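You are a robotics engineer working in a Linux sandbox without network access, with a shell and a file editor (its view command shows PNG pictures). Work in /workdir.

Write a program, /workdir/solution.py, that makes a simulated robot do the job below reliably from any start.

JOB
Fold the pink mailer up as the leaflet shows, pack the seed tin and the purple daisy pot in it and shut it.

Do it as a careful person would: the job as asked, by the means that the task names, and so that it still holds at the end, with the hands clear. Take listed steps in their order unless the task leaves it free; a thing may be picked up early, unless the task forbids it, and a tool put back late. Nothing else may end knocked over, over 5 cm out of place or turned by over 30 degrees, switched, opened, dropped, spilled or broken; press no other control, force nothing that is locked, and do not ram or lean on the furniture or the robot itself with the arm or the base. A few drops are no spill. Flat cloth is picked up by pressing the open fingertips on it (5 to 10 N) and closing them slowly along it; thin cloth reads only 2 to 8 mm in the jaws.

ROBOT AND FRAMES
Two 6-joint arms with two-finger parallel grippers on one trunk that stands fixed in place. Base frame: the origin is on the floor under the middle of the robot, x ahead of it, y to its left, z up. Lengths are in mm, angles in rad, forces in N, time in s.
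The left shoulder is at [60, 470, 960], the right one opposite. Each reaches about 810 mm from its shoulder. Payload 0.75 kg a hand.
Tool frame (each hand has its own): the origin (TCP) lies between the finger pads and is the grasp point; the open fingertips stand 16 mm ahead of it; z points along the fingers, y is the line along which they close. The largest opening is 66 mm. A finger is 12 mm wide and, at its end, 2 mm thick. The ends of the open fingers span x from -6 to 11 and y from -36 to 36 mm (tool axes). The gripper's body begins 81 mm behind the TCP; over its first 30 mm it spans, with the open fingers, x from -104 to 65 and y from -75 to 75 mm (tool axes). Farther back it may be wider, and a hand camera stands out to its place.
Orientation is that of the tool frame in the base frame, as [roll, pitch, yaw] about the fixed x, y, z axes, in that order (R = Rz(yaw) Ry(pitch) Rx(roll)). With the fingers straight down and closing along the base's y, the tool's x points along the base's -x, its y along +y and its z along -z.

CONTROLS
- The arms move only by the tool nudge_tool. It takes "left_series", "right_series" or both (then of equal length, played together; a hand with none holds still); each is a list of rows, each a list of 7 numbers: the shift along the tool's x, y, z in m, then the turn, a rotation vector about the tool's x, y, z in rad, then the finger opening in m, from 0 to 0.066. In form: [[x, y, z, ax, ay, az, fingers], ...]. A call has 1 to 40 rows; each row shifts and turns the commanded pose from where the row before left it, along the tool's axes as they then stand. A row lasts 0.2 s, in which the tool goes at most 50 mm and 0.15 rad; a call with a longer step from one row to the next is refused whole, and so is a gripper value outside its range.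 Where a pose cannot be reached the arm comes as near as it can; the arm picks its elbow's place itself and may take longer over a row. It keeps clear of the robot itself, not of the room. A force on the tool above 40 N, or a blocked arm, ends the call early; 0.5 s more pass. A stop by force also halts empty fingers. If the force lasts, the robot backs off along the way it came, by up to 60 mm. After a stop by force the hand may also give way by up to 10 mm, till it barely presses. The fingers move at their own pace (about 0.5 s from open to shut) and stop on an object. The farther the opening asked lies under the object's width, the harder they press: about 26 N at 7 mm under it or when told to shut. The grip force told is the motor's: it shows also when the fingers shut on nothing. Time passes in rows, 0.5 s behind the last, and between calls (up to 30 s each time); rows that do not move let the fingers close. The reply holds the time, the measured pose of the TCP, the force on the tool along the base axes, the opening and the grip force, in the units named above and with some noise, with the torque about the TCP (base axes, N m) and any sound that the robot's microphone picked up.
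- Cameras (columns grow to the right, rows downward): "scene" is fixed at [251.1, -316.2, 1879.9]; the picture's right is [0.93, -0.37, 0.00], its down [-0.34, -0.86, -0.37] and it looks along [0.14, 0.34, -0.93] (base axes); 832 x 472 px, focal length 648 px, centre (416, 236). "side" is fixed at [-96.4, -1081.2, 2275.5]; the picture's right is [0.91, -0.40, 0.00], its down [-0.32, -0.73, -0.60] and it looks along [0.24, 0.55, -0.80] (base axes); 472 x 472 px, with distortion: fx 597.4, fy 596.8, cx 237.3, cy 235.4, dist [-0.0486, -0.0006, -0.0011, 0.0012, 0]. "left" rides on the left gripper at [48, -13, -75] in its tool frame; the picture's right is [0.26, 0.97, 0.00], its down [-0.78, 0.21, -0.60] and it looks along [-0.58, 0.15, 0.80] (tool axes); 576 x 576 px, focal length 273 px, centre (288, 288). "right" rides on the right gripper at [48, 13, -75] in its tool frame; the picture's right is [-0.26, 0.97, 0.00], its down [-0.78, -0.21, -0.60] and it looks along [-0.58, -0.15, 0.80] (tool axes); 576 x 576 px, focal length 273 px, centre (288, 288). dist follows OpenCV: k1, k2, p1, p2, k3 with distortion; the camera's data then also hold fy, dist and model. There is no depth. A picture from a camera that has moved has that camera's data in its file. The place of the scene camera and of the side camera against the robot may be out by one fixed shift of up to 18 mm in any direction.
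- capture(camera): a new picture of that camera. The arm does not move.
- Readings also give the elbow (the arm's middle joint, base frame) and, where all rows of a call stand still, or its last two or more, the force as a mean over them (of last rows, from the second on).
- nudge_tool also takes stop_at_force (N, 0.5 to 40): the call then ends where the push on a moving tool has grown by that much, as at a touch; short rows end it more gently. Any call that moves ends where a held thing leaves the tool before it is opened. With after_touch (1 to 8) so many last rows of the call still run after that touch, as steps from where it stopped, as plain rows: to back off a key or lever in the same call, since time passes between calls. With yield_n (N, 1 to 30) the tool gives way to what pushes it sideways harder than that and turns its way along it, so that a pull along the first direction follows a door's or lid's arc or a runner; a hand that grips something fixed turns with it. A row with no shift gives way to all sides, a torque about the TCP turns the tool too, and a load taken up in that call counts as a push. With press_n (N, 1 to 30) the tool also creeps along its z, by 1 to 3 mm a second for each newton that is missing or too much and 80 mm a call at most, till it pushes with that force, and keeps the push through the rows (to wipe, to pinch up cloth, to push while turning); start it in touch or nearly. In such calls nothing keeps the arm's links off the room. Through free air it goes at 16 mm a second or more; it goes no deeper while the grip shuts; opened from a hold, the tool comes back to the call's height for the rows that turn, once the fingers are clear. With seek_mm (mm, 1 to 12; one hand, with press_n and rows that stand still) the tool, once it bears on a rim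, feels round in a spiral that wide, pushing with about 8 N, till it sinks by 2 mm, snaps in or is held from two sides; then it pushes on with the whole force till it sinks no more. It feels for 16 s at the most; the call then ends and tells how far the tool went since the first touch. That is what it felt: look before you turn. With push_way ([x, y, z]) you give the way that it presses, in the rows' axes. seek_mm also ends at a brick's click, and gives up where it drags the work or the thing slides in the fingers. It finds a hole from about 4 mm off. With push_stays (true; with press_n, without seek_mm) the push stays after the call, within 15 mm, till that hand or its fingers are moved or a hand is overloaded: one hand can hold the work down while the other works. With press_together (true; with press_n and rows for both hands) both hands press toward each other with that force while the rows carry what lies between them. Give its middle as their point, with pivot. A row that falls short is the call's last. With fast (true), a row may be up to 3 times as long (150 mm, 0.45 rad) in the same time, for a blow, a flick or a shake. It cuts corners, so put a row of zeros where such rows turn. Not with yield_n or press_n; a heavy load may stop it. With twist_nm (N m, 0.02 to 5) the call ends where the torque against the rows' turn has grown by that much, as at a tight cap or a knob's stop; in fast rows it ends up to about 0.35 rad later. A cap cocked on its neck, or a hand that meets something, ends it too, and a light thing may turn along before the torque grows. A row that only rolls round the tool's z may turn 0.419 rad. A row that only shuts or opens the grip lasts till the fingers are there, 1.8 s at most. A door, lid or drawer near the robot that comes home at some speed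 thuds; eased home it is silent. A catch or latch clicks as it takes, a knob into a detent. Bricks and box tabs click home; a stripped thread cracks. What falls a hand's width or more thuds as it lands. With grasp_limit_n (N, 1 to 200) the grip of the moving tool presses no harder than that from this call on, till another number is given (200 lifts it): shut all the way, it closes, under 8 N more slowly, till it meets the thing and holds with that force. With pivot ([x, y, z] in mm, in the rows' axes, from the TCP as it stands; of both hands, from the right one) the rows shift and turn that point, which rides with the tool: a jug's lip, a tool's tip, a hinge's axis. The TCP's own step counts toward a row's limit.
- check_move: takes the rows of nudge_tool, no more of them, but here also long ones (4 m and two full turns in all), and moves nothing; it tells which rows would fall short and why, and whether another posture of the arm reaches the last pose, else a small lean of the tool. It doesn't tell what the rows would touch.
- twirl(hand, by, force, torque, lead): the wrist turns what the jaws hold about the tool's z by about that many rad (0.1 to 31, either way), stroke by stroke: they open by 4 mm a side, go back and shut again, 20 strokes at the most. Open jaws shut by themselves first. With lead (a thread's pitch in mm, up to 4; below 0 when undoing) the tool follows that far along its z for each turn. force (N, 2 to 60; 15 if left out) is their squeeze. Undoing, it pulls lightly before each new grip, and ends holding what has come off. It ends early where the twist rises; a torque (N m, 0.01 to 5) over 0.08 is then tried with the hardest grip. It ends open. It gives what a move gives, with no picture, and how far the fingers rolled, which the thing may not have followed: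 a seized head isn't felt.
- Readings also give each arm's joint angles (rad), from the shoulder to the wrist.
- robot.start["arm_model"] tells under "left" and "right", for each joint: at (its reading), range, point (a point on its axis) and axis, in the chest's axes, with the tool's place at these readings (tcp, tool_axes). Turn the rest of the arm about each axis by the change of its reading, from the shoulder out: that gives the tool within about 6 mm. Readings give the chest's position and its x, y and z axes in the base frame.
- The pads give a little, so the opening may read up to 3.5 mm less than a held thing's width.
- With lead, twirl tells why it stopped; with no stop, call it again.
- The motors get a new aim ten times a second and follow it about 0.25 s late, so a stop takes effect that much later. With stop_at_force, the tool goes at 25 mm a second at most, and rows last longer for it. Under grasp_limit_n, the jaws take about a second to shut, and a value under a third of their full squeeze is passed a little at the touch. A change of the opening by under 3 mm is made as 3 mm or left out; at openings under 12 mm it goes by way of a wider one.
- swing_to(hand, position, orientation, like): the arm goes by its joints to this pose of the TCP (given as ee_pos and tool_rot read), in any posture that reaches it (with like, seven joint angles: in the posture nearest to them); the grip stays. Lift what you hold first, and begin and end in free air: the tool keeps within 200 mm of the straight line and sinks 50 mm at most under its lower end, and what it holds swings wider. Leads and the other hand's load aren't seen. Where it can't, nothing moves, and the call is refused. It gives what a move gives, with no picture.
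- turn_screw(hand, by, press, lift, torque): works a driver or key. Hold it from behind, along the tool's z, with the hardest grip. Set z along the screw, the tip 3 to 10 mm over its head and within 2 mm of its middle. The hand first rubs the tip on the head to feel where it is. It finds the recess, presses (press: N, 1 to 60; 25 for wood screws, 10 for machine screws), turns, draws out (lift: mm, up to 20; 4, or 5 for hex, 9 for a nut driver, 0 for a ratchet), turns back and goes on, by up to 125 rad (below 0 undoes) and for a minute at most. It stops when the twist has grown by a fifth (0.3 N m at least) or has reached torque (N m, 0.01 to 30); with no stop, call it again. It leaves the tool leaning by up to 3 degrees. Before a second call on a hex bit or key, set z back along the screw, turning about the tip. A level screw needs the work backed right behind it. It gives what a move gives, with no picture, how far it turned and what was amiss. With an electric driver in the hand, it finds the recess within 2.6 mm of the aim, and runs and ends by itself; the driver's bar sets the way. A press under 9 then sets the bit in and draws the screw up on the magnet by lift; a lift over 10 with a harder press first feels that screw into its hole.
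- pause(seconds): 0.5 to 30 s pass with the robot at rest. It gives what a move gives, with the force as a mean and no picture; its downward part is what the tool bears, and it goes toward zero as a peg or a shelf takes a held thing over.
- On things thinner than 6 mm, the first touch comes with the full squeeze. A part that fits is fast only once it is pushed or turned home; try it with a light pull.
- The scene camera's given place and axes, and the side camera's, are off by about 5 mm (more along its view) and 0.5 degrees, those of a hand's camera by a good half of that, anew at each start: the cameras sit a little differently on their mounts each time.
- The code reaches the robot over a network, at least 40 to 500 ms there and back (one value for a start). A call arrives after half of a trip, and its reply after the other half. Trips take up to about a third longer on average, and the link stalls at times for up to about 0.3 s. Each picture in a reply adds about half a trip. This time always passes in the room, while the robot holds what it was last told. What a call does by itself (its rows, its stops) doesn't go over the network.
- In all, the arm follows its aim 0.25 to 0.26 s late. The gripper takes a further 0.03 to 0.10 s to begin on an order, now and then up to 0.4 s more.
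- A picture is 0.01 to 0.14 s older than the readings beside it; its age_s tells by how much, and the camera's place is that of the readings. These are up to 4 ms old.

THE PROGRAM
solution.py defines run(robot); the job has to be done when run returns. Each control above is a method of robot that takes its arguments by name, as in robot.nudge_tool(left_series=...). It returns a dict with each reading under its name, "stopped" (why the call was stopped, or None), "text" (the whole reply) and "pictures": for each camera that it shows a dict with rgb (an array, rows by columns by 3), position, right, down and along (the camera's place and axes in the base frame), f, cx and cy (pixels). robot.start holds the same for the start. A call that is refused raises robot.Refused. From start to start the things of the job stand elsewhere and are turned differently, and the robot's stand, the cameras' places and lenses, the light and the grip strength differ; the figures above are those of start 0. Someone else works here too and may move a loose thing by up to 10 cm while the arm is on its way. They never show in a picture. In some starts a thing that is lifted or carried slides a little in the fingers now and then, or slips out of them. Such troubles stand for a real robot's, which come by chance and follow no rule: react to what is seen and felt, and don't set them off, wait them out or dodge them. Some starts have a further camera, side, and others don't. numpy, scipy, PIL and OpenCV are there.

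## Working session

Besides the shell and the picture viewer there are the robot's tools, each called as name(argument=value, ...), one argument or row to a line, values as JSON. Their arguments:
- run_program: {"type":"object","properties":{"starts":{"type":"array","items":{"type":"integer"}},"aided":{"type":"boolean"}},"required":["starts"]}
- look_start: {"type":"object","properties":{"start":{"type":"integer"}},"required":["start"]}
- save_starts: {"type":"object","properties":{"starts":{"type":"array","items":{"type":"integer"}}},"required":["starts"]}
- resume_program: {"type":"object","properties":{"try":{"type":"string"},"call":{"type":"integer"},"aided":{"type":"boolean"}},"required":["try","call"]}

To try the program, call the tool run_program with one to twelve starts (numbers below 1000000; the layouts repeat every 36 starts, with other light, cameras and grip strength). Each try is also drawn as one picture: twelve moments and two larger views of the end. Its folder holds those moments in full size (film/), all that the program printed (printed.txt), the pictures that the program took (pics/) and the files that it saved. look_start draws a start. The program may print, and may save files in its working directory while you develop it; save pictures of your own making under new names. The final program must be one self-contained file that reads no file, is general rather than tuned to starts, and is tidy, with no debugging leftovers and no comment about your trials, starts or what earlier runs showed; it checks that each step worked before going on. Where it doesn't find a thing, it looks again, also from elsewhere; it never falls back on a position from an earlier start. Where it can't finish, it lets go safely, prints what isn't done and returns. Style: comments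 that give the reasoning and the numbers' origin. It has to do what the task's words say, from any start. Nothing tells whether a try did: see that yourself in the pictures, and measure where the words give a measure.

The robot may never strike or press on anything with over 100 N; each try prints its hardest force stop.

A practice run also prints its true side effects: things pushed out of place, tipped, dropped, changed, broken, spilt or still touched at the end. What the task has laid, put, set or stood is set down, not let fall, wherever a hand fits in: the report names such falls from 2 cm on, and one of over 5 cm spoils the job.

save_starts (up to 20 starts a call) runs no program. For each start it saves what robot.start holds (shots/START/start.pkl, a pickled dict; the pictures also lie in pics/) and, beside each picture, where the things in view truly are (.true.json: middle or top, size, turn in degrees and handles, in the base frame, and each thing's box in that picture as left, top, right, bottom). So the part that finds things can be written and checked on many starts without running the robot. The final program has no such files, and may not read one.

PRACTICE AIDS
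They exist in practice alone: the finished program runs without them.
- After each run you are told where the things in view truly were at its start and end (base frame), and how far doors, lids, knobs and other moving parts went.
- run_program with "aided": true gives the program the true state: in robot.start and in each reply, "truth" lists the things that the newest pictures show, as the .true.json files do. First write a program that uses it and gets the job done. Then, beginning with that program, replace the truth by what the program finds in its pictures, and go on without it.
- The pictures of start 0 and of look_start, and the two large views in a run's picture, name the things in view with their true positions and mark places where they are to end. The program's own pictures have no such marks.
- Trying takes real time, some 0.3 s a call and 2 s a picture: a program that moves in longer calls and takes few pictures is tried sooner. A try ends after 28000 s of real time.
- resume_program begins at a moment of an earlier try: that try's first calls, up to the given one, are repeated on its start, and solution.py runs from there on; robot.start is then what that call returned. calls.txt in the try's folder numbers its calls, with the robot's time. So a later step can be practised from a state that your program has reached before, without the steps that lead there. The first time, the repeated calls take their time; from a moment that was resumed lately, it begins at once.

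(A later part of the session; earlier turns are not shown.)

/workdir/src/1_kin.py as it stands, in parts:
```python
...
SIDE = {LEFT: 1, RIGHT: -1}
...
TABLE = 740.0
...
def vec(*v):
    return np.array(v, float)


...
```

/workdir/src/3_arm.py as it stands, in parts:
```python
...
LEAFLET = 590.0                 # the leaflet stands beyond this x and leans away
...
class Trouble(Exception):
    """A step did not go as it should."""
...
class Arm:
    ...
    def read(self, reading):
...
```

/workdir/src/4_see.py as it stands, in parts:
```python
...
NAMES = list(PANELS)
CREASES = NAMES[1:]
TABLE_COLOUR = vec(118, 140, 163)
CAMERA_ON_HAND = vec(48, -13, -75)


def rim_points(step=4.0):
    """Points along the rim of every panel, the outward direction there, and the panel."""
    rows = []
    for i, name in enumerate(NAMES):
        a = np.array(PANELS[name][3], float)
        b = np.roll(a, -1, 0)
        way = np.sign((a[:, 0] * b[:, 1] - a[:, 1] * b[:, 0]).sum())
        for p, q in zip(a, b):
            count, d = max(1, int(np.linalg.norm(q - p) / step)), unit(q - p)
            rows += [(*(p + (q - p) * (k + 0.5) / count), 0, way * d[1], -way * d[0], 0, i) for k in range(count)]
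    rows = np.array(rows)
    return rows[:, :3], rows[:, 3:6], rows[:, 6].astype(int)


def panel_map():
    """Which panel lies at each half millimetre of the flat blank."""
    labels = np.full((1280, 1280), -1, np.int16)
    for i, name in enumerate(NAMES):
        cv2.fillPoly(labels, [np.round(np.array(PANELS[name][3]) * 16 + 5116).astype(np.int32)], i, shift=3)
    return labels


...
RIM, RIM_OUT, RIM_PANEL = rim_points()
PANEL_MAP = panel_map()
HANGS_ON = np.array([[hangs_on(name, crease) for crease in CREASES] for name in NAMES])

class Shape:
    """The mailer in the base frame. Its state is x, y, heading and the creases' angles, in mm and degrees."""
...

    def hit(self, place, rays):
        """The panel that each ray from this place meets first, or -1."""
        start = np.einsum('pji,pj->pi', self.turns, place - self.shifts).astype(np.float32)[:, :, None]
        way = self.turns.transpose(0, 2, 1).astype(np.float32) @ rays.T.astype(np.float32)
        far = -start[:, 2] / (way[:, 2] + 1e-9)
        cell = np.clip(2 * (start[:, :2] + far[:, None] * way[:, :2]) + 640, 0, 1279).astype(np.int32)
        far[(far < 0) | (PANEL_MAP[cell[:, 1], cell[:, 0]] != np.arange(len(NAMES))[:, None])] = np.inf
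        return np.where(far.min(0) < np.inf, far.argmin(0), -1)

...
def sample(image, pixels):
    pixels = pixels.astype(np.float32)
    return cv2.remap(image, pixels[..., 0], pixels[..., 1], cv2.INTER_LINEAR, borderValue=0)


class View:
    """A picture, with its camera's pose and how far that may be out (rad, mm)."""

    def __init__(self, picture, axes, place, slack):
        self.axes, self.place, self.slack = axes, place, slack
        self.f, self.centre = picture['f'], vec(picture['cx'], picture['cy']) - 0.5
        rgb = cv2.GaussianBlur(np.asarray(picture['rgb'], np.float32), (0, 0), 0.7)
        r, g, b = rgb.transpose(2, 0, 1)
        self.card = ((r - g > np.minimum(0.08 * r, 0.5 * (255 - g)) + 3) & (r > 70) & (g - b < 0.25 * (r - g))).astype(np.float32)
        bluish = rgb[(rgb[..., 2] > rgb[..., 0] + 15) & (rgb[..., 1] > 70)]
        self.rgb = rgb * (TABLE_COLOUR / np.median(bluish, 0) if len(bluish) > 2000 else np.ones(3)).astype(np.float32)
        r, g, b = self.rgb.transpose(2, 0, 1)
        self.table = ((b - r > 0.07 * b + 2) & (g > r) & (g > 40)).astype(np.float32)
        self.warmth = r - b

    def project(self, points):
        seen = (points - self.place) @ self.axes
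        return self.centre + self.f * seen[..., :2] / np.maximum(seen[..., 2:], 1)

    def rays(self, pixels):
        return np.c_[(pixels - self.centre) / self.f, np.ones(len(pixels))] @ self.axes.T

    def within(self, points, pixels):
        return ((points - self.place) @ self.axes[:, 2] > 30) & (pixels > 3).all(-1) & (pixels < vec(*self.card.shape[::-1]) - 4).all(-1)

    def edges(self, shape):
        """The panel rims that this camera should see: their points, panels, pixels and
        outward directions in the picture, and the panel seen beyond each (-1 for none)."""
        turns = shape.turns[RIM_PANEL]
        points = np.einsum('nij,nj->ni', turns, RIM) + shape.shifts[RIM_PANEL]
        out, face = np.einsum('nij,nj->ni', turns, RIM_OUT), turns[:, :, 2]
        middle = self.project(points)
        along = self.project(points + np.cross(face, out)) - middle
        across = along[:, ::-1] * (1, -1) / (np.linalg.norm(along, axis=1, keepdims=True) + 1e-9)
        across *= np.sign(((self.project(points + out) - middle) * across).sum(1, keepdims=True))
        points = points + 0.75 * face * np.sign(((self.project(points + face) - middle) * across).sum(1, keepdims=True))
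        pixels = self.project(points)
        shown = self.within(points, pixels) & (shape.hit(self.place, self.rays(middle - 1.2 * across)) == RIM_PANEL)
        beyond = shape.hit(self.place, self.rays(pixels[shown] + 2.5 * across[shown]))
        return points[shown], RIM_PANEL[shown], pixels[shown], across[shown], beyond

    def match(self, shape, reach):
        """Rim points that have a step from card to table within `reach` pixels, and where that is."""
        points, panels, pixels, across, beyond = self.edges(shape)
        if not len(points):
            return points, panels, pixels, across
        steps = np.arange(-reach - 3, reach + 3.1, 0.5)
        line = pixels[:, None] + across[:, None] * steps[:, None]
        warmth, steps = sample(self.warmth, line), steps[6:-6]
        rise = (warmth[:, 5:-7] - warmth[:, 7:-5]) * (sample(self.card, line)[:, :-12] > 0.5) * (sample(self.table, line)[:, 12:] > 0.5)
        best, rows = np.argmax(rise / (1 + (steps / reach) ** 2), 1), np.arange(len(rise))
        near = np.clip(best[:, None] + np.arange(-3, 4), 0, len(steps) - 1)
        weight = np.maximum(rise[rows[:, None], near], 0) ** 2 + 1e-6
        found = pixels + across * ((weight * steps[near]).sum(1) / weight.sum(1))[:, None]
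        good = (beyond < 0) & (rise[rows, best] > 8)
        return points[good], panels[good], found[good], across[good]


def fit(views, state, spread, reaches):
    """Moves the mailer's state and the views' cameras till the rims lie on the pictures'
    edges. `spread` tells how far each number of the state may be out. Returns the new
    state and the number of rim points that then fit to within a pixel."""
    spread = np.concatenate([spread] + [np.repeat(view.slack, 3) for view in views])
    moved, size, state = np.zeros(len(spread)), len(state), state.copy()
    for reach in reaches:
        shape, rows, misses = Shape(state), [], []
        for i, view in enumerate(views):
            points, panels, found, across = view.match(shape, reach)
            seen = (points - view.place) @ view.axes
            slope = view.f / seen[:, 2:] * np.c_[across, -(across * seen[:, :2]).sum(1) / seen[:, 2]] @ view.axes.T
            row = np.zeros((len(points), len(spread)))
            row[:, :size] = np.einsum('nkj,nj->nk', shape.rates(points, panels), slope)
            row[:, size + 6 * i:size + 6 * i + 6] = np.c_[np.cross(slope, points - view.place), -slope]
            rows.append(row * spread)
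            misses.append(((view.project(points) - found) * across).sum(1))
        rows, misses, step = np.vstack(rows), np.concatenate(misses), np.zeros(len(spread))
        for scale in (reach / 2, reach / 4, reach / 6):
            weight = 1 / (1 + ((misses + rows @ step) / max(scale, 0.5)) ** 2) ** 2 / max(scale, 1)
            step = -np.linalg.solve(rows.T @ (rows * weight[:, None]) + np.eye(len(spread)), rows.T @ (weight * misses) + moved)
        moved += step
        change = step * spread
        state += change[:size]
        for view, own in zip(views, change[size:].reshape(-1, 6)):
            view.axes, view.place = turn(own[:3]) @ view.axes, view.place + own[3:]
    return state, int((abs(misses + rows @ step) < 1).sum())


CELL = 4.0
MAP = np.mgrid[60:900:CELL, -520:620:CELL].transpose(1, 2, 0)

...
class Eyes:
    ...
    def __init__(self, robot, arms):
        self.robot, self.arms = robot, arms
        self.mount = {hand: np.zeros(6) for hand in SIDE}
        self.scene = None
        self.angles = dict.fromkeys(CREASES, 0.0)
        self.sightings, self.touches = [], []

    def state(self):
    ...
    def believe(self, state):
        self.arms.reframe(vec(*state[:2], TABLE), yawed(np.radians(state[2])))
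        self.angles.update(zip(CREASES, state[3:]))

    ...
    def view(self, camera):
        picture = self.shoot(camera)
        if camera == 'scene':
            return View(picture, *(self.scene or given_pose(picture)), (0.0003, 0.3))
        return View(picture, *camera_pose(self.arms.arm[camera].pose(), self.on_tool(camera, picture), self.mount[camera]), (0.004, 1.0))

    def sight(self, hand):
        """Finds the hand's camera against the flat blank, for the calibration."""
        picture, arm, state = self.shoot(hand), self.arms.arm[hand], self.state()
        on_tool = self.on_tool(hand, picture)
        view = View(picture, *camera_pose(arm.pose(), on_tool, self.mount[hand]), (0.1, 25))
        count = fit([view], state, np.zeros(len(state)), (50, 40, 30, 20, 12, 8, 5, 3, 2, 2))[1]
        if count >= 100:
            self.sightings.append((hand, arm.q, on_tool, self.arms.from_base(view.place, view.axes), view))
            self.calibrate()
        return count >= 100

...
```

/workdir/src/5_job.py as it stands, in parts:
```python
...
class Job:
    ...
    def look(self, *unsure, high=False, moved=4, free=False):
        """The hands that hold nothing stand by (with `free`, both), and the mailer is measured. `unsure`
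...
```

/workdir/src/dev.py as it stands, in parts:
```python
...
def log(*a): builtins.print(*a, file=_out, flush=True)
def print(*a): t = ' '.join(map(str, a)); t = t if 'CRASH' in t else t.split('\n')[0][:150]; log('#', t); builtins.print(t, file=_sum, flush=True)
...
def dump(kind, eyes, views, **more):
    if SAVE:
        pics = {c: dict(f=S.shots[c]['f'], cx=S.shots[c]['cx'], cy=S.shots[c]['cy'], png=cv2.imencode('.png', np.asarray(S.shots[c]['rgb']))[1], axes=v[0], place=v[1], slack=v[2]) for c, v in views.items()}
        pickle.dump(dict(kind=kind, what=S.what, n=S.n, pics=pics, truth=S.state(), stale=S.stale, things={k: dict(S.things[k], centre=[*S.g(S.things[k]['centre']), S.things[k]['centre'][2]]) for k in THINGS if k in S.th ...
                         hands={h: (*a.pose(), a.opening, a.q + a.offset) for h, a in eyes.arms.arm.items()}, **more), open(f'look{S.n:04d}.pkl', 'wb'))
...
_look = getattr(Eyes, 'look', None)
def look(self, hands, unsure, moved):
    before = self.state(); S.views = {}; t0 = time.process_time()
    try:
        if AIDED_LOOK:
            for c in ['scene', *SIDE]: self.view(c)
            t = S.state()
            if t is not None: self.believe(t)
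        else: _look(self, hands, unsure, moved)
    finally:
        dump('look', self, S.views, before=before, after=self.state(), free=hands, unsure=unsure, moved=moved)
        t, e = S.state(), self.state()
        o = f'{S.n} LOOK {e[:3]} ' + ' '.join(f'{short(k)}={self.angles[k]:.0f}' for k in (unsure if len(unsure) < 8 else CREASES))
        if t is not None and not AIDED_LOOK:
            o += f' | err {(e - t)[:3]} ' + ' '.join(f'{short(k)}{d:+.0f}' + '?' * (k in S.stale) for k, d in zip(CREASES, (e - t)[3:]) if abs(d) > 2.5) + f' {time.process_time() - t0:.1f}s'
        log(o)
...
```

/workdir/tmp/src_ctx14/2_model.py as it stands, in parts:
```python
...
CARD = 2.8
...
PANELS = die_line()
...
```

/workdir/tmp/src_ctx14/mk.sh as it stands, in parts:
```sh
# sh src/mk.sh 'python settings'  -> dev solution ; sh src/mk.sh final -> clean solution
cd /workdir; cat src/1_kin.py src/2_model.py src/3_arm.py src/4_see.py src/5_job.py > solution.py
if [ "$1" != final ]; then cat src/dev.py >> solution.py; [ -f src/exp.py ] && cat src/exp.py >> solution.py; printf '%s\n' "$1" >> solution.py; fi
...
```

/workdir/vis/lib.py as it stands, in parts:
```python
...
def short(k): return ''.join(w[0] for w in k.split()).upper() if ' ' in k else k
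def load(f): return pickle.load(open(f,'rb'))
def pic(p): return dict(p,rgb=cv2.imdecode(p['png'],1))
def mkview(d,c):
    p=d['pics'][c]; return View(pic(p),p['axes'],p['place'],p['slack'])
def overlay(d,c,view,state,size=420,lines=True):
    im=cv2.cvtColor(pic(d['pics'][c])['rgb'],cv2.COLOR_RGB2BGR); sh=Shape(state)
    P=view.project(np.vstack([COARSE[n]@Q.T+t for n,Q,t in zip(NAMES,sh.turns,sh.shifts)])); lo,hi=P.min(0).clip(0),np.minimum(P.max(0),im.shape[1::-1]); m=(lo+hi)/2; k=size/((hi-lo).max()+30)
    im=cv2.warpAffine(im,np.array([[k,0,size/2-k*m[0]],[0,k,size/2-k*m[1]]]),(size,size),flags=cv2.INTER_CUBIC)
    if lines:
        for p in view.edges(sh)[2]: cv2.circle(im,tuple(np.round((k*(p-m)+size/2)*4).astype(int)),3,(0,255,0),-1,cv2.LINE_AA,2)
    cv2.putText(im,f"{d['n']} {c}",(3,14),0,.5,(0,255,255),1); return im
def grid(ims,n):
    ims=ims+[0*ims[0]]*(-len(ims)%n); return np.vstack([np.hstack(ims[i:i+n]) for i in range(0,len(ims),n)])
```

View /workdir/tmp/a.png

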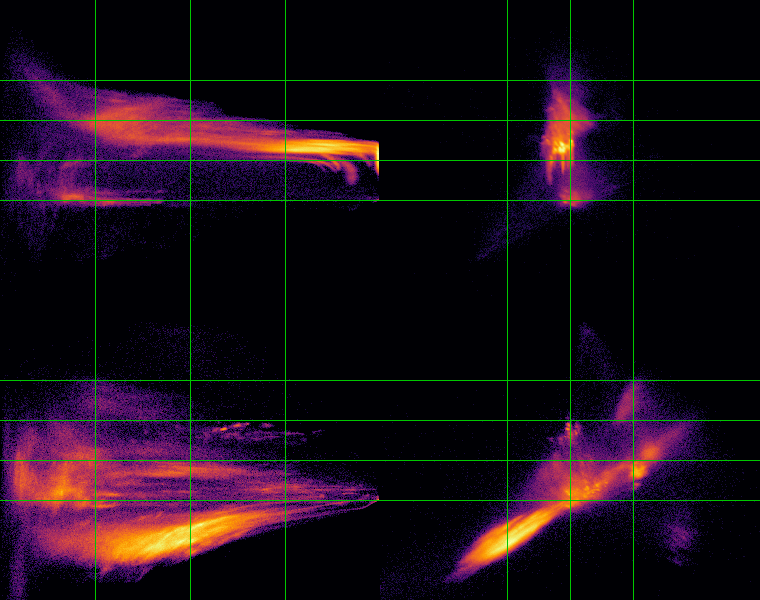

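```bash
cd /workdir; python3 - <<'E'
f='src/4_see.py'; s=open(f).read()
a=s.index('class View:'); b=s.index('def fit(')
s=s[:a]+'''class View:
    """A picture, with its camera's pose and how far that may be out (rad, mm)."""

    def __init__(self, picture, axes, place, slack):
        self.axes, self.place, self.slack = axes, place, slack
        self.f, self.centre = picture['f'], vec(picture['cx'], picture['cy']) - 0.5
        rgb = cv2.GaussianBlur(np.asarray(picture['rgb'], np.float32), (0, 0), 0.7)
        r, g, b = rgb.transpose(2, 0, 1)
        # The card's red exceeds its green by a quarter in full light and by nearly half in shade; glare bleaches it.
        least = np.minimum(r * np.interp(r, [30, 170, 230], [0.3, 0.14, 0.08]), 0.5 * (255 - g)) + 3
        self.card = ((r - g > least) & (g > 0.33 * r) & (r > 25) & (g - b < 0.25 * (r - g))).astype(np.float32)
        self.pink = (r + b) / 2 - g
        bluish = rgb[(b > r + 15) & (g > 70)]
        self.rgb = rgb * (TABLE_COLOUR / np.median(bluish, 0) if len(bluish) > 2000 else np.ones(3)).astype(np.float32)
        r, g, b = self.rgb.transpose(2, 0, 1)
        self.table = ((b - r > 0.07 * b + 2) & (g > r) & (g > 40)).astype(np.float32)
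        # The room is brown and green. Grey may be a hand in front of the mailer, so it tells nothing.
        self.evidence = self.card - np.maximum(self.table, (g - b > 0.13 * g + 2) & (g > 30)) * (1 - self.card)
        self.shade = np.log(g + 15)

    def project(self, points):
        seen = (points - self.place) @ self.axes
        return self.centre + self.f * seen[..., :2] / np.maximum(seen[..., 2:], 1)

    def rays(self, pixels):
        return np.c_[(pixels - self.centre) / self.f, np.ones(len(pixels))] @ self.axes.T

    def within(self, points, pixels):
        return ((points - self.place) @ self.axes[:, 2] > 30) & (pixels > 3).all(-1) & (pixels < vec(*self.card.shape[::-1]) - 4).all(-1)

    def silhouette(self, shape):
        mask = np.zeros(self.card.shape, np.uint8)
        pixels = np.round(self.project(shape.place(CORNERS, CORNER_PANEL)) * 8).clip(-1e5, 1e5).astype(np.int32)
        for outline in np.split(pixels, np.flatnonzero(np.diff(CORNER_PANEL)) + 1):
            cv2.fillPoly(mask, [outline], 1, shift=3)
        return mask

    def cover(self, shape):
        """The card that this shape would cover, less the background, in pixels."""
        mask = self.silhouette(shape)
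        return cv2.mean(self.evidence, mask)[0] * cv2.countNonZero(mask)

    def edges(self, shape, rims=slice(None)):
        """The rims of the panels' faces that this camera should see: their points, panels, pixels, outward
        directions and lengths in the picture, and the panel seen beyond each (-1 for none)."""
        panels = RIM_PANEL[rims]
        points, turns = shape.place(RIM[rims], panels), shape.turns[panels]
        out, face = np.einsum('nij,nj->ni', turns, RIM_OUT[rims]), turns[:, :, 2]
        middle = self.project(points)
        along = self.project(points + np.cross(face, out)) - middle
        length = np.linalg.norm(along, axis=1, keepdims=True) + 1e-9
        across = along[:, ::-1] * (1, -1) / length
        across *= np.sign(((self.project(points + out) - middle) * across).sum(1, keepdims=True))
        points = points + CARD / 2 * face * np.sign(((self.place - points) * face).sum(1, keepdims=True))
        pixels = self.project(points)
        shown = self.within(points, pixels) & (shape.hit(self.place, self.rays(middle - 1.2 * across)) == panels)
        beyond = shape.hit(self.place, self.rays(middle[shown] + 3 * across[shown]))
        return points[shown], panels[shown], pixels[shown], across[shown], length[shown, 0], beyond

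    def outline(self, shape, rims):
        """How well those of these rims that lie in front of other card fall on steps in brightness, in pixels."""
        _, panels, pixels, across, length, beyond = self.edges(shape, rims)
        inner = (beyond >= 0) & (np.linalg.norm(shape.turns[panels, :, 2] - shape.turns[beyond, :, 2], axis=1) > 0.4)
        if not inner.any():
            return 0
        line = pixels[inner, None] + across[inner, None] * vec(-3, -1.5, 1.5, 4.5)[:, None]
        shade, on_card = sample(self.shade, line), sample(self.card, line)[:, [0, 3]].min(1)
        return RIM_STEP * length[inner] @ (on_card * (np.minimum(abs(shade[:, 2] - shade[:, 1]) / 0.25, 1) - 0.3))

    def match(self, shape, reach):
        """Rim points that have a step from card to background within `reach` pixels, and where that is."""
        points, panels, pixels, across, _, beyond = self.edges(shape)
        if not len(points):
            return points, panels, pixels, across
        steps = np.arange(-reach - 3, reach + 4.6, 0.5)
        line = pixels[:, None] + across[:, None] * steps[:, None]
        pink, evidence, steps = sample(self.pink, line), sample(self.evidence, line), steps[6:-9]
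        fall = (pink[:, 4:-11] - pink[:, 8:-7]) * (evidence[:, :-15] > 0.5) * (evidence[:, 15:] < -0.5)
        best, rows = np.argmax(fall / (1 + (steps / reach) ** 2), 1), np.arange(len(fall))
        near = np.clip(best[:, None] + np.arange(-3, 4), 0, len(steps) - 1)
        weight = np.maximum(fall[rows[:, None], near], 0) ** 2 + 1e-6
        found = pixels + across * ((weight * steps[near]).sum(1) / weight.sum(1))[:, None]
        good = (beyond < 0) & (fall[rows, best] > 4)
        return points[good], panels[good], found[good], across[good]


'''+s[b:]
s=s.replace('def rim_points(step=4.0):','def rim_points():').replace('np.linalg.norm(q - p) / step)), unit','np.linalg.norm(q - p) / RIM_STEP)), unit').replace("CAMERA_ON_HAND = vec(48, -13, -75)\n","CAMERA_ON_HAND = vec(48, -13, -75)\nRIM_STEP = 4.0\n")
s=s.replace("PANEL_MAP = panel_map()\n","""CORNERS = np.array([(*corner, 0) for name in NAMES for corner in PANELS[name][3]])
CORNER_PANEL = np.array([i for i, name in enumerate(NAMES) for _ in PANELS[name][3]])
PANEL_MAP = panel_map()
""")
s=s.replace('''    def hit(self, place, rays):''','''    def place(self, points, panels):
        return np.einsum('nij,nj->ni', self.turns[panels], points) + self.shifts[panels]

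    def hit(self, place, rays):''')
open(f,'w').write(s)
E
cat > vis/res.py <<'E'
exec(open('/workdir/vis/lib.py').read())
# signed residual by rim class
R={}
for run in '072_start61 072_start88 071_start57 070_start33 070_start7'.split():
    for f in sorted(glob.glob(f'/workdir/runs/{run}/look*.pkl'))[::2]:
        d=load(f)
        if d['kind']=='thing' or d['n']>560: continue
        V=[mkview(d,c) for c in (['scene',*d['free']] if d['kind']=='look' else d['pics'])]; st=d['truth'].copy()
        if d['kind']=='sight': V[0].slack=(.1,25)
        st,n=fit(V,st,np.r_[8,8,2,[.5]*16],(10,6,4,3,2,2)); sh=Shape(st)
        for v in V:
            P,pan,found,ac=v.match(sh,3); miss=((found-v.project(P))*ac).sum(1)*((P-v.place)@v.axes[:,2])/v.f
            loc=np.einsum('nji,nj->ni',sh.turns[pan],P-sh.shifts[pan]); k=np.array([np.argmin(np.linalg.norm(RIM[:,:2]-l[:2],axis=1)+99*(RIM_PANEL!=p)) for l,p in zip(loc,pan)],int)
            if not len(k): continue
            o=RIM[k]+1.0*RIM_OUT[k]; cell=(2*o[:,:2]+640).astype(int); crease=PANEL_MAP[cell[:,1],cell[:,0]]>=0
            ray=v.place-P; ray/=np.linalg.norm(ray,axis=1,keepdims=True); vis=(np.einsum('nij,nj->ni',sh.turns[pan],RIM_OUT[k])*ray).sum(1)
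            for m,c,x in zip(miss,crease,vis): R.setdefault((d['kind'],'scene' if v.f>400 else 'hand','crease' if c else 'cut',int(np.digitize(x,[-.5,-.15,.15,.5]))),[]).append(m)
for k in sorted(R): print(k,len(R[k]),'%.2f %.2f'%(np.median(R[k]),1.48*np.median(abs(R[k]-np.median(R[k])))))
E
python3 vis/res.py
```

```text
('look', 'hand', 'crease', 0) 1286 0.06 0.76
('look', 'hand', 'crease', 1) 1447 0.09 0.25
('look', 'hand', 'crease', 2) 375 0.13 0.68
('look', 'hand', 'crease', 3) 539 3.55 0.63
('look', 'hand', 'crease', 4) 166 2.14 0.75
('look', 'hand', 'cut', 0) 6896 -0.02 0.34
('look', 'hand', 'cut', 1) 5428 0.04 0.25
('look', 'hand', 'cut', 2) 6545 -0.08 0.42
('look', 'hand', 'cut', 3) 2494 0.01 0.28
('look', 'hand', 'cut', 4) 5944 0.04 0.23
('look', 'scene', 'crease', 0) 446 0.01 0.31
('look', 'scene', 'crease', 1) 1350 0.15 0.31
('look', 'scene', 'crease', 2) 860 -0.34 1.76
('look', 'scene', 'crease', 3) 138 0.13 1.74
('look', 'scene', 'crease', 4) 116 3.23 1.06
('look', 'scene', 'cut', 0) 1445 -0.87 0.71
('look', 'scene', 'cut', 1) 6229 -0.05 0.42
('look', 'scene', 'cut', 2) 7099 -0.04 0.36
('look', 'scene', 'cut', 3) 2912 0.02 0.37
('look', 'scene', 'cut', 4) 4756 -0.21 0.41
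('sight', 'hand', 'crease', 0) 36 1.53 1.28
('sight', 'hand', 'crease', 1) 9 1.86 0.94
('sight', 'hand', 'cut', 0) 2837 0.00 0.18
('sight', 'hand', 'cut', 1) 2761 0.03 0.18
('sight', 'hand', 'cut', 2) 1488 0.03 0.17
('sight', 'hand', 'cut', 3) 983 0.07 0.17
('sight', 'hand', 'cut', 4) 178 0.12 0.19
```

```bash
cd /workdir; python3 - <<'E'
f='src/4_see.py'; s=open(f).read()
def sub(a,b):
    global s; assert s.count(a)==1,a; s=s.replace(a,b)
sub("HANGS_ON = np","RIM_IS_CUT = PANEL_MAP[tuple((2 * (RIM + RIM_OUT)[:, 1::-1] + 640).astype(int).T)] < 0\nHANGS_ON = np")
sub('''        shown = self.within(points, pixels) & (shape.hit(self.place, self.rays(middle - 1.2 * across)) == panels)
''','''        # A crease that is turned toward the camera shows no sharp rim.
        sharp = RIM_IS_CUT[rims] | ((out * (self.place - points)).sum(1) < 40)
        shown = sharp & self.within(points, pixels) & (shape.hit(self.place, self.rays(middle - 1.2 * across)) == panels)
''')
sub('''    def edges(self, shape, rims''','''    def misfit(self, shape):
        """The share of the shape that is seen as background, or as card that sticks out of it; and the share seen as card."""
        mask = self.silhouette(shape)
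        core, around = cv2.erode(mask, np.ones((5, 5))) > 0, cv2.dilate(mask, np.ones((7, 7))) > 0
        patches = cv2.connectedComponents(self.card.astype(np.uint8))[1]
        own = np.isin(patches, patches[core & (self.card > 0)])
        return vec((self.evidence[core] < 0).sum() + (own & ~around).sum(), self.card[core].sum()) / (core.sum() + 1)

    def edges(self, shape, rims''')
sub('''CELL = 4.0
''','''def climb(score, state, indices, step):
    """Pattern search in these numbers of the state, with steps halved down to 2 mm, or a degree."""
    best = score(state)
    while step >= 2:
        trials = [state + sign * step / (1 if i < 2 else 2.5) * np.eye(len(state))[i] for i in indices for sign in (1, -1)]
        scores = [score(trial) for trial in trials]
        if max(scores) > best:
            best, state = max(scores), trials[np.argmax(scores)]
        else:
            step /= 2
    return state


def measure(views, expected, unsure, moved, locked):
    """The state that best explains the views. The mailer's place and the unsure creases are
    searched for by the area that they cover; then all is fitted to the edges."""
    def cover(state):
        shape = Shape(state)
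        return sum(view.cover(shape) for view in views)

    def score(state, i):
        shape, rims = Shape(state), HANGS_ON[RIM_PANEL, i - 3]
        # Of two states that look alike, the expected one wins.
        return sum(view.cover(shape) + 4 * view.outline(shape, rims) for view in views) - 1.5 * abs(state - expected)[3:].sum()

    def with_values(indices, values):
        trial = state.copy()
        trial[indices] = values
        return trial

    state, indices = expected.copy(), [3 + i for i, name in enumerate(CREASES) if name in unsure and name not in locked]
    if moved > 40:
        shifts = np.mgrid[-120:121:30, -120:121:30, -30:31:15].reshape(3, -1).T
        state = max((with_values([0, 1, 2], expected[:3] + shift) for shift in shifts), key=cover)
    for sweep in range(3 if moved > 40 else 2 if indices else 1):
        state = climb(cover, state, (0, 1, 2), 4 if sweep or moved < 10 else 16)
        for i in indices:
            name, trials = CREASES[i - 3], [state]
            if name.endswith('outer'):
                trials += [with_values([i, i + 1, i + 2], shape) for shape in SIDE_WALL_SHAPES]
                state = max(trials, key=lambda trial: score(trial, i))
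            if sweep < 1 + (moved > 40):
                trials = [state] + [with_values(i, angle) for angle in np.arange(*SWING[name.split()[-1]], 6.0)]
                state = max(trials, key=lambda trial: score(trial, i))
            state = climb(lambda trial: score(trial, i), state, [i], 8)
    spread = np.r_[5, 5, 2, [0.3 if name in locked else 5 if name in unsure else 2 for name in CREASES]]
    return fit(views, state, spread, (8, 6, 4, 3, 2))[0]


CELL = 4.0
''')
sub("RIM_STEP = 4.0\n",'''RIM_STEP = 4.0
# The angles at which each kind of crease can come to rest, and how a side wall's three
# creases do so together: flat, lifted, sprung open after its fold, and latched.
SWING = {'front': (0, 103), 'back': (0, 103), 'lid': (-24, 97), 'tuck': (-6, 115), 'outer': (0, 91),
         'top': (0, 97), 'inner': (0, 103), 'ear': (-36, 121), 'wing': (-12, 115)}
SIDE_WALL_SHAPES = ((0, 0, 0), (27, 10, 9), (46, 15, 10), (46, 45, 66), (90, 85, 94))
''')
sub('''    def sight(self, hand):''','''    def look(self, hands, unsure, moved):
        """Measures the mailer. If it is not as expected, everything about it is searched for."""
        views = [self.view(camera) for camera in ('scene', *hands)]
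        for doubts in ((unsure, moved), (CREASES, 100)):
            state = measure(views, self.state(), *doubts, self.locked)
            wrong, seen = np.array([view.misfit(Shape(state)) for view in views]).T
            if wrong.max() < 0.08 and seen.max() > 0.3:
                return self.believe(state)
        raise Trouble('the mailer is not in sight, or not in any shape that it should have')

    def sight(self, hand):''')
sub("        self.sightings, self.touches = [], []\n","        self.locked = set()             # creases that a latched side wall holds\n        self.sightings, self.touches = [], []\n")
open(f,'w').write(s)
E
cat > vis/t.py <<'E'
exec(open('/workdir/vis/lib.py').read())
import json
def locked_for(d):
    t=dict(zip(CREASES,d['truth'][3:])); b=dict(zip(CREASES,d['before'][3:])); L=set()
    for h in SIDE:
        if t[h+' outer']>85 and h+' outer' not in d['unsure'] or (len(d['unsure'])>8 and t[h+' outer']>85): L|={f'{h} {k}' for k in('outer','top','inner','front ear','back ear')}
    return L
for run in sys.argv[1:]:
    E=[];out=[]
    for f in sorted(glob.glob(f'/workdir/runs/{run}/look*.pkl')):
        d=load(f)
        if d['kind']!='look': continue
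        free=[] if (d['moved']==6 and len(d['free'])==1) else d['free']
        V=[mkview(d,c) for c in ['scene',*free]]; t0=time.process_time(); st=measure(V,d['before'],d['unsure'],d['moved'],locked_for(d)); w=np.array([v.misfit(Shape(st)) for v in V])
        E.append((st-d['truth'])[:3]); out.append((d,st,w,time.process_time()-t0))
    E=np.array(E); m=np.median(E,0); print('==',run,len(E),'median',m,'spread',1.48*np.median(abs(E-m),0),'time %.1f max %.1f'%(np.mean([o[3] for o in out]),max(o[3] for o in out)),'wrong %.3f'%np.median([o[2][:,0].max() for o in out]))
    for (d,st,w,t),e in zip(out,E-m):
        bad=[f'{short(k)} {a:.0f}/{b:.0f}'+'?'*(k in d['stale']) for k,a,b in zip(CREASES,st[3:],d['truth'][3:]) if abs(a-b)>(4 if k.split()[-1] not in('top','inner') else 16)]
        if bad or abs(e*(1,1,2)).max()>2.2 or w[:,0].max()>.05: print(d['n'],d['what'][-14:],','.join(map(short,d['unsure']))[:12],e,*bad,'w',np.round(w[:,0]*100).astype(int))
    pickle.dump({o[0]['n']:o[1] for o in out},open(f'/workdir/tmp/est_{run}.pkl','wb'))
E
(python3 vis/t.py 072_start61 > tmp/t1.txt 2>&1 &  python3 vis/t.py 071_start57 > tmp/t2.txt 2>&1; wait); cat tmp/t1.txt tmp/t2.txt | cut -c1-170
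```

```text
== 072_start61 47 median [ 0.8 -1.2 -0.4] spread [0.5 0.3 0.1] time 0.3 max 1.4 wrong 0.000
227  the back wall back,lid,LW [-0.2  0.1  0.3] LBE -2/-11 RBE -1/-11 w [0 0 0]
264 the front wall front [-0.7 -0.1  0.1] RFE 0/-5 w [0 0]
297  left back ear LBE,back [-0.4  0.1 -0.1] LBE 107/101 w [0 0]
316 left front ear LFE,front [-0.3  0.5  0.1] LFE 108/101 w [0 0]
406 left side wall LO,LT,LI [-0.8 -1.   0.8] LO 22/13 w [0]
422 left side wall LO,LT,LI,bac [-0.  -0.4  0.1] LT 45/80 LI 59/99 w [0 0]
473 ight side wall RO,RT,RI,bac [-0.8  0.9  0.2] RT 45/82 RI 52/98 w [0 0]
== 071_start57 51 median [-2.1 -3.2 -0. ] spread [0.4 0.3 0.2] time 0.2 max 0.8 wrong 0.001
283 left front ear LFE,front [ 0.  -0.1 -0.1] LFE 106/101 w [0 0]
386 left side wall LO,LT,LI,bac [ 0.1 -0.7  0.1] LT 42/80 w [0 0]
532  left lid wing LW,lid [-2.7 -9.4  1.1] LW 97/46? w [2 8]
577  left lid wing LW,lid [-1.8 -4.5 -0.5] LW 102/46? w [2 8]
621  left lid wing LW,lid [ 1.1 -4.  -1.9] lid -14/-10 LW 51/34? w [1 4]
637  left lid wing LW,lid [-0.5 -4.3 -1.8] w [1 9]
```

```bash
cd /workdir; python3 - <<'E'
f='src/4_see.py'; s=open(f).read()
def sub(a,b):
    global s; assert s.count(a)==1,a; s=s.replace(a,b)
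sub('''CORNERS = np.array([(*corner, 0) for name in NAMES for corner in PANELS[name][3]])
CORNER_PANEL = np.array([i for i, name in enumerate(NAMES) for _ in PANELS[name][3]])
''','''CORNERS = np.array([(*corner, face * CARD / 2) for name in NAMES for face in (1, -1) for corner in PANELS[name][3]])
CORNER_PANEL = np.array([i for i, name in enumerate(NAMES) for _ in 2 * PANELS[name][3]])
''')
sub("np.split(pixels, np.flatnonzero(np.diff(CORNER_PANEL)) + 1)","np.split(pixels, np.flatnonzero(np.diff(CORNERS[:, 2])) + 1)")
open(f,'w').write(s)
E
cat > vis/all.sh <<'E'
cd /workdir; python3 vis/t.py 072_start61 072_start75 071_start43 071_start48 070_start33 070_start14 > tmp/t1.txt 2>&1 &  python3 vis/t.py 072_start88 071_start57 071_start54 070_start7 070_start18 072_start50 > tmp/t2.txt 2>&1; wait; cat tmp/t1.txt tmp/t2.txt | cut -c1-150
E
sh vis/all.sh | awk '$1=="==" || $1<525'
```

```text
== 072_start61 47 median [ 0.8 -1.2 -0.4] spread [0.5 0.3 0.1] time 0.2 max 1.5 wrong 0.000
227  the back wall back,lid,LW [-0.2  0.1  0.3] LBE -1/-11 w [0 0 0]
264 the front wall front [-0.7 -0.1  0.1] RFE 0/-5 w [0 0]
350 right back ear RBE,back [0.1 0.5 0.1] RBE 98/94 w [0 0]
371 ight front ear RFE,front [0.2 0.4 0.1] RFE 99/93 w [0 0]
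406 left side wall LO,LT,LI [-0.6 -1.   0.7] LO 20/13 w [0]
422 left side wall LO,LT,LI,bac [-0.  -0.7  0.1] LT 34/80 LI 78/99 w [0 0]
473 ight side wall RO,RT,RI,bac [-0.7  1.1  0.1] RT 50/82 w [0 0]
== 072_start75 52 median [3.3 4.2 0.5] spread [0.6 0.6 0.1] time 0.3 max 1.6 wrong 0.000
178 the front wall  [-0.5 -0.2 -0. ] w [5 2 0]
221  the back wall back,lid,LW [-0.5 -0.3  0.1] LBE -1/-10 RBE 0/-10 w [0 0 0]
307 left front ear LFE,front [-0.6 -0.  -0.1] LFE 105/101 w [0 0]
361 ight front ear RFE,front [ 0.2 -0.   0.1] RFE 98/92 w [0 0]
409 left side wall LO,LT,LI,bac [-0.2 -0.8 -0.1] LT 41/81 LI 51/99 w [0 0]
== 071_start43 78 median [-3.7  1.1 -0.4] spread [0.8 0.7 0.3] time 0.2 max 0.5 wrong 0.002
203  the back wall back,lid,LW [-0.5  0.   0.2] LBE -0/-14 RBE -0/-14 w [0 1 1]
236 the front wall front [-0.6 -0.3 -0. ] RFE -1/-6 w [0 0]
384 ight front ear RFE,front [0.  0.1 0. ] RFE 106/101 w [0 0]
417 left side wall LO,LT,LI [-0.3  0.3  0.4] LO 26/20 w [0]
430 left side wall LO,LT,LI,bac [-0.7 -1.2  0.1] LT 37/80 w [0 0]
== 071_start48 60 median [0.6 3.4 0.2] spread [0.2 0.5 0.2] time 0.2 max 2.6 wrong 0.002
207  the back wall back,lid,LW [ 0.  -0.  -0.1] LBE -1/-14 RBE -1/-14 w [0 1 0]
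341 ight front ear RFE,front [-0.1  0.2  0.1] RFE 110/101 w [0 0]
355 left side wall front [ 0.  -0.2 -0. ] RFE 101/86 w [0 0]
376 left side wall LO,LT,LI [ 0.1 -0.3  0.1] LO 24/28 w [0]
389 left side wall LO,LT,LI,bac [ 0.3 -0.4  0.1] LT 42/81 LI 49/98 w [0 0]
435 ight side wall front,back,l [ 0.1 -0.2  0.4] RBE 100/95 w [0 0 0]
467 ight side wall RO,RT,RI,bac [-0.1  0.8 -0.2] RT 48/81 w [0 0]
== 070_start33 44 median [ 1.8 -2.2 -0.5] spread [0.3 0.4 0.2] time 0.3 max 2.3 wrong 0.000
429 left side wall LO,LT,LI,bac [-0.1 -2.3 -0. ] LT 38/80 LI 78/99 w [0 0]
454 ight side wall front,back,l [-0.3  0.1  0.1] RFE 98/92 w [0 0 0]
486 ight side wall RO,RT,RI,bac [-0.8  1.4  0.1] RT 47/81 RI 55/98 w [0 0]
== 070_start14 66 median [3.8 5.6 1.1] spread [0.4 0.6 0.2] time 0.2 max 0.6 wrong 0.003
170  the back wall back,LW [-0.  -1.8 -0.1] w [4 8 3]
190 the front wall  [ 0.  -0.1 -0. ] w [0 6 1]
212 the front wall front,back,L [ 0.3 -0.2  0.2] w [0 6 1]
332 left front ear LFE,front [-0.3  0.1 -0.1] LFE 107/101 w [0 0]
411 n the lid back front [0.4 0.  0.3] RFE 101/96 w [0 0]
431 left side wall LO,LT,LI [ 0.6  0.2 -0.1] w [7]
450 left side wall LO,LT,LI,bac [ 0.1 -0.  -0. ] LT 38/73 w [0 0]
466 ight side wall front [-0.5  0.3  0. ] RFE 96/86 w [0 0 0]
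== 072_start88 54 median [4.3 2.  0.1] spread [0.4 0.7 0.2] time 0.3 max 2.8 wrong 0.001
238  the back wall back,lid,LW [-0.2 -0.5 -0.1] LBE -1/-15 RBE 0/-15 w [0 1 1]
378 ight front ear RFE,front [ 0.3  0.2 -0. ] RFE 103/94 w [0 0]
426 left side wall LO,LT,LI,bac [-0.3 -1.1  0.2] LT 33/81 w [0 0]
== 071_start57 51 median [-2.1 -3.2 -0. ] spread [0.4 0.3 0.2] time 0.2 max 0.4 wrong 0.001
386 left side wall LO,LT,LI,bac [ 0.  -0.7  0.1] LT 44/80 w [0 0]
== 071_start54 80 median [-1.3 -0.  -0.2] spread [0.4 0.4 0.2] time 0.2 max 2.9 wrong 0.003
220  the back wall back,lid,LW [ 0.  -0.3  0.1] LBE -1/-12 RBE -1/-12 w [0 1 0]
292  left back ear LBE,back [ 0.4 -0.5  0.2] LBE 101/93 w [0 0]
313 left front ear LFE,front [ 0.3 -0.1 -0. ] LFE 112/101 w [0 0]
415 left side wall LO,LT,LI,bac [-0.  -1.3  0.2] LT 45/81 LI 51/98 w [0 0]
== 070_start7 32 median [-3.7  0.6 -0.3] spread [0.3 0.4 0.1] time 0.4 max 3.4 wrong 0.000
214  the back wall back,lid,LW [0. 0. 0.] LBE -0/-10 w [0 0 0]
280  left back ear LBE,back [ 0.1 -0.5  0. ] LBE 98/94 w [0 0]
410 left side wall front,back,l [-0.1 -0.2 -0. ] LBE 101/89 w [0 0 0]
426 left side wall front,back,l [ 0.  -0.6  0.3] LFE 80/90 LBE 96/89 RFE 89/84 w [0 0 0]
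== 070_start18 32 median [-1.2 -0.2 -0.1] spread [0.5 0.3 0.2] time 0.5 max 3.2 wrong 0.000
284  left back ear LBE,back [-0.3 -0.5 -0. ] LBE 98/93 w [0 0]
305 left front ear LFE,front [-0.4 -0.5 -0.1] LFE 97/92 w [0 0]
415 left side wall front,back,l [-0.2 -0.3  0.3] LBE 18/89 w [0 0 0]
431 left side wall front,back,l [ 0.  -0.4  0.1] LFE 85/90 LBE 84/89 w [0 1 0]
447 left side wall front,back,l [-0.1 -0.   0. ] LFE 84/90 LBE 85/89 w [0 1 0]
== 072_start50 7 median [4.4 3.7 1.3] spread [0.  0.1 0. ] time 0.1 max 0.2 wrong 0.000
```

```bash
cd /workdir; cat > vis/o.py <<'E'
exec(open('/workdir/vis/lib.py').read())
ims=[]
for a in sys.argv[2:]:
    r,n,c=a.split(':'); d=load(f'/workdir/runs/{r}/look{int(n):04d}.pkl'); st=load(f'/workdir/tmp/est_{r}.pkl')[int(n)]
    if sys.argv[1]=='t': st[3:]=d['truth'][3:]
    V={k:mkview(d,k) for k in ['scene',*d['free']]}; st=fit(list(V.values()),st,np.r_[3,3,1,[.01]*16],(4,3,2))[0]
    ims.append(overlay(d,c,V[c],st,int(os.environ.get('S',600))))
cv2.imwrite('/workdir/tmp/a.png',grid(ims,int(os.environ.get('N',2))))
E
S=700 python3 vis/o.py t 072_start61:480:left 072_start61:480:scene
```

```text
(no output)
```

View /workdir/tmp/a.png

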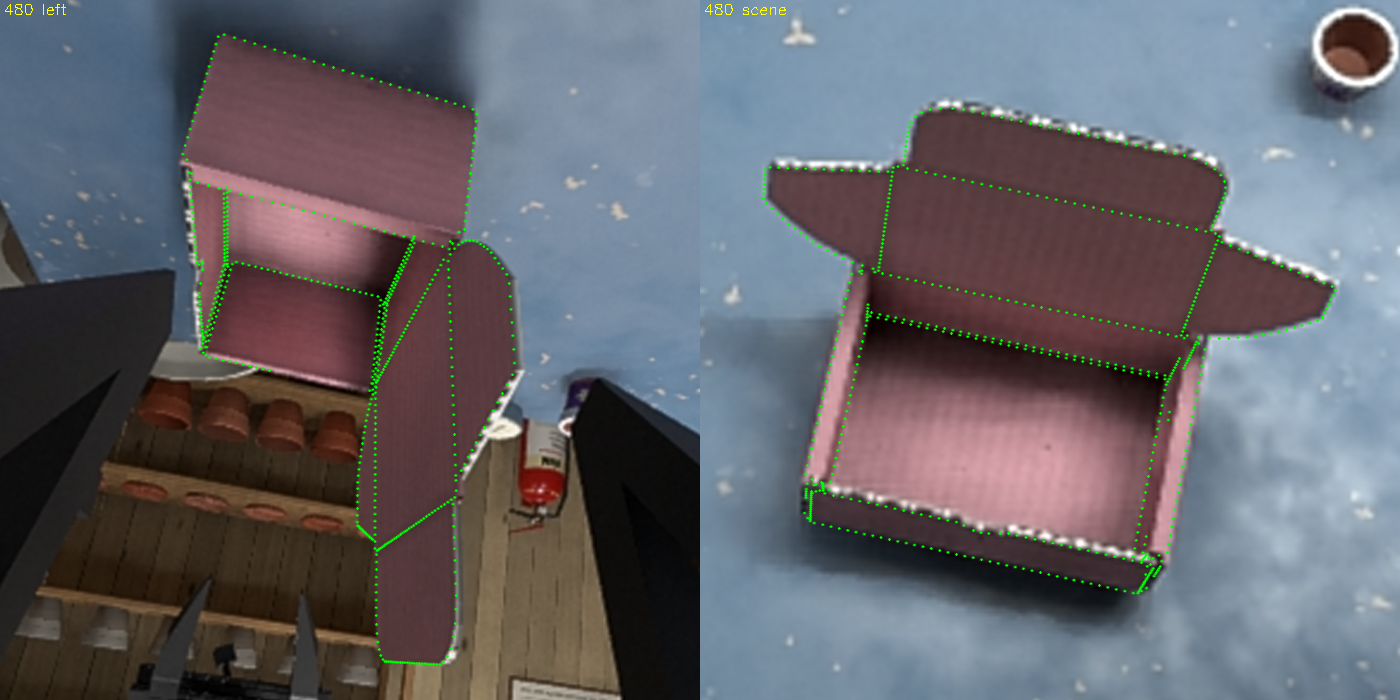

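```bash
cd /workdir; python3 - <<'E'
f='src/4_see.py'; s=open(f).read()
def sub(a,b):
    global s; assert s.count(a)==1,a; s=s.replace(a,b)
sub("""'outer': (0, 91),
         'top': (0, 97), 'inner': (0, 103), 'ear'""","""'outer': (0, 91),
         'ear'""")
sub("""    state, indices = expected.copy(), [3 + i for i, name in enumerate(CREASES) if name in unsure and name not in locked]
""","""    state = expected.copy()
    indices = [3 + i for i, name in enumerate(CREASES) if name in unsure and name not in locked and name.split()[-1] in SWING]
""")
open(f,'w').write(s)
E
S=500 N=3 python3 vis/o.py e 070_start14:170:left 070_start14:190:left 070_start14:431:scene
```

```text
(no output)
```

View /workdir/tmp/a.png

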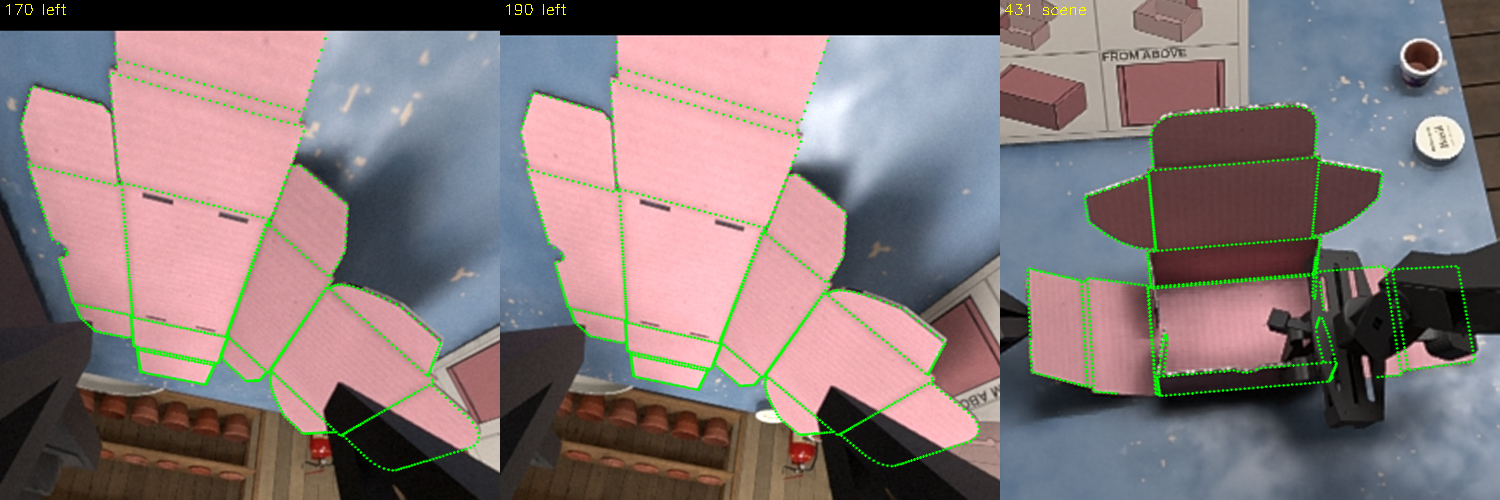

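```bash
cd /workdir; python3 - <<'E'
f='src/4_see.py'; s=open(f).read()
def sub(a,b):
    global s; assert s.count(a)==1,a; s=s.replace(a,b)
sub('''        own = np.isin(patches, patches[core & (self.card > 0)])
        return vec((self.evidence[core] < 0).sum() + (own & ~around).sum(), self.card[core].sum()) / (core.sum() + 1)
''','''        rays = self.rays(np.argwhere(np.isin(patches, patches[core & (self.card > 0)]) & ~around)[:, ::-1])
        # The leaflet's drawings are pink too.
        stray = ((self.place[2] - TABLE) * rays[:, 0] < (self.place[0] - LEAFLET) * rays[:, 2]).sum()
        return vec((self.evidence[core] < 0).sum() + stray, self.card[core].sum()) / (core.sum() + 1)
''')
open(f,'w').write(s)
E
cat > vis/th.py <<'E'
exec(open('/workdir/vis/lib.py').read())
ims=[]
for run in sys.argv[1:]:
    seen=set()
    for f in sorted(glob.glob(f'/workdir/runs/{run}/look*.pkl')):
        d=load(f)
        if d['kind']!='thing' or d['name'] not in d['things']: continue
        for c in d['pics']:
            key=(d['name'],c,d['what'][:4])
            if key in seen or (c=='left') or (d['what'][:4]=='find' and c!='scene') or (d['what'][:4]=='move' and c=='scene'): continue
            seen.add(key); v=mkview(d,c); X=vec(*d['things'][d['name']]['centre']); p=v.project(X); k=180/(v.f*110/((X-v.place)@v.axes[:,2]))
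            im=cv2.cvtColor(pic(d['pics'][c])['rgb'],cv2.COLOR_RGB2BGR); im=cv2.warpAffine(im,np.array([[k,0,90-k*p[0]],[0,k,90-k*p[1]]]),(180,180),flags=cv2.INTER_CUBIC); cv2.putText(im,f"{d['n']}{c[0]}",(2,12),0,.4,(0,255,255),1); ims.append(im)
cv2.imwrite('/workdir/tmp/a.png',grid(ims,8))
E
python3 vis/th.py 072_start61 072_start75 072_start88 071_start43 070_start33
```

```text
(no output)
```

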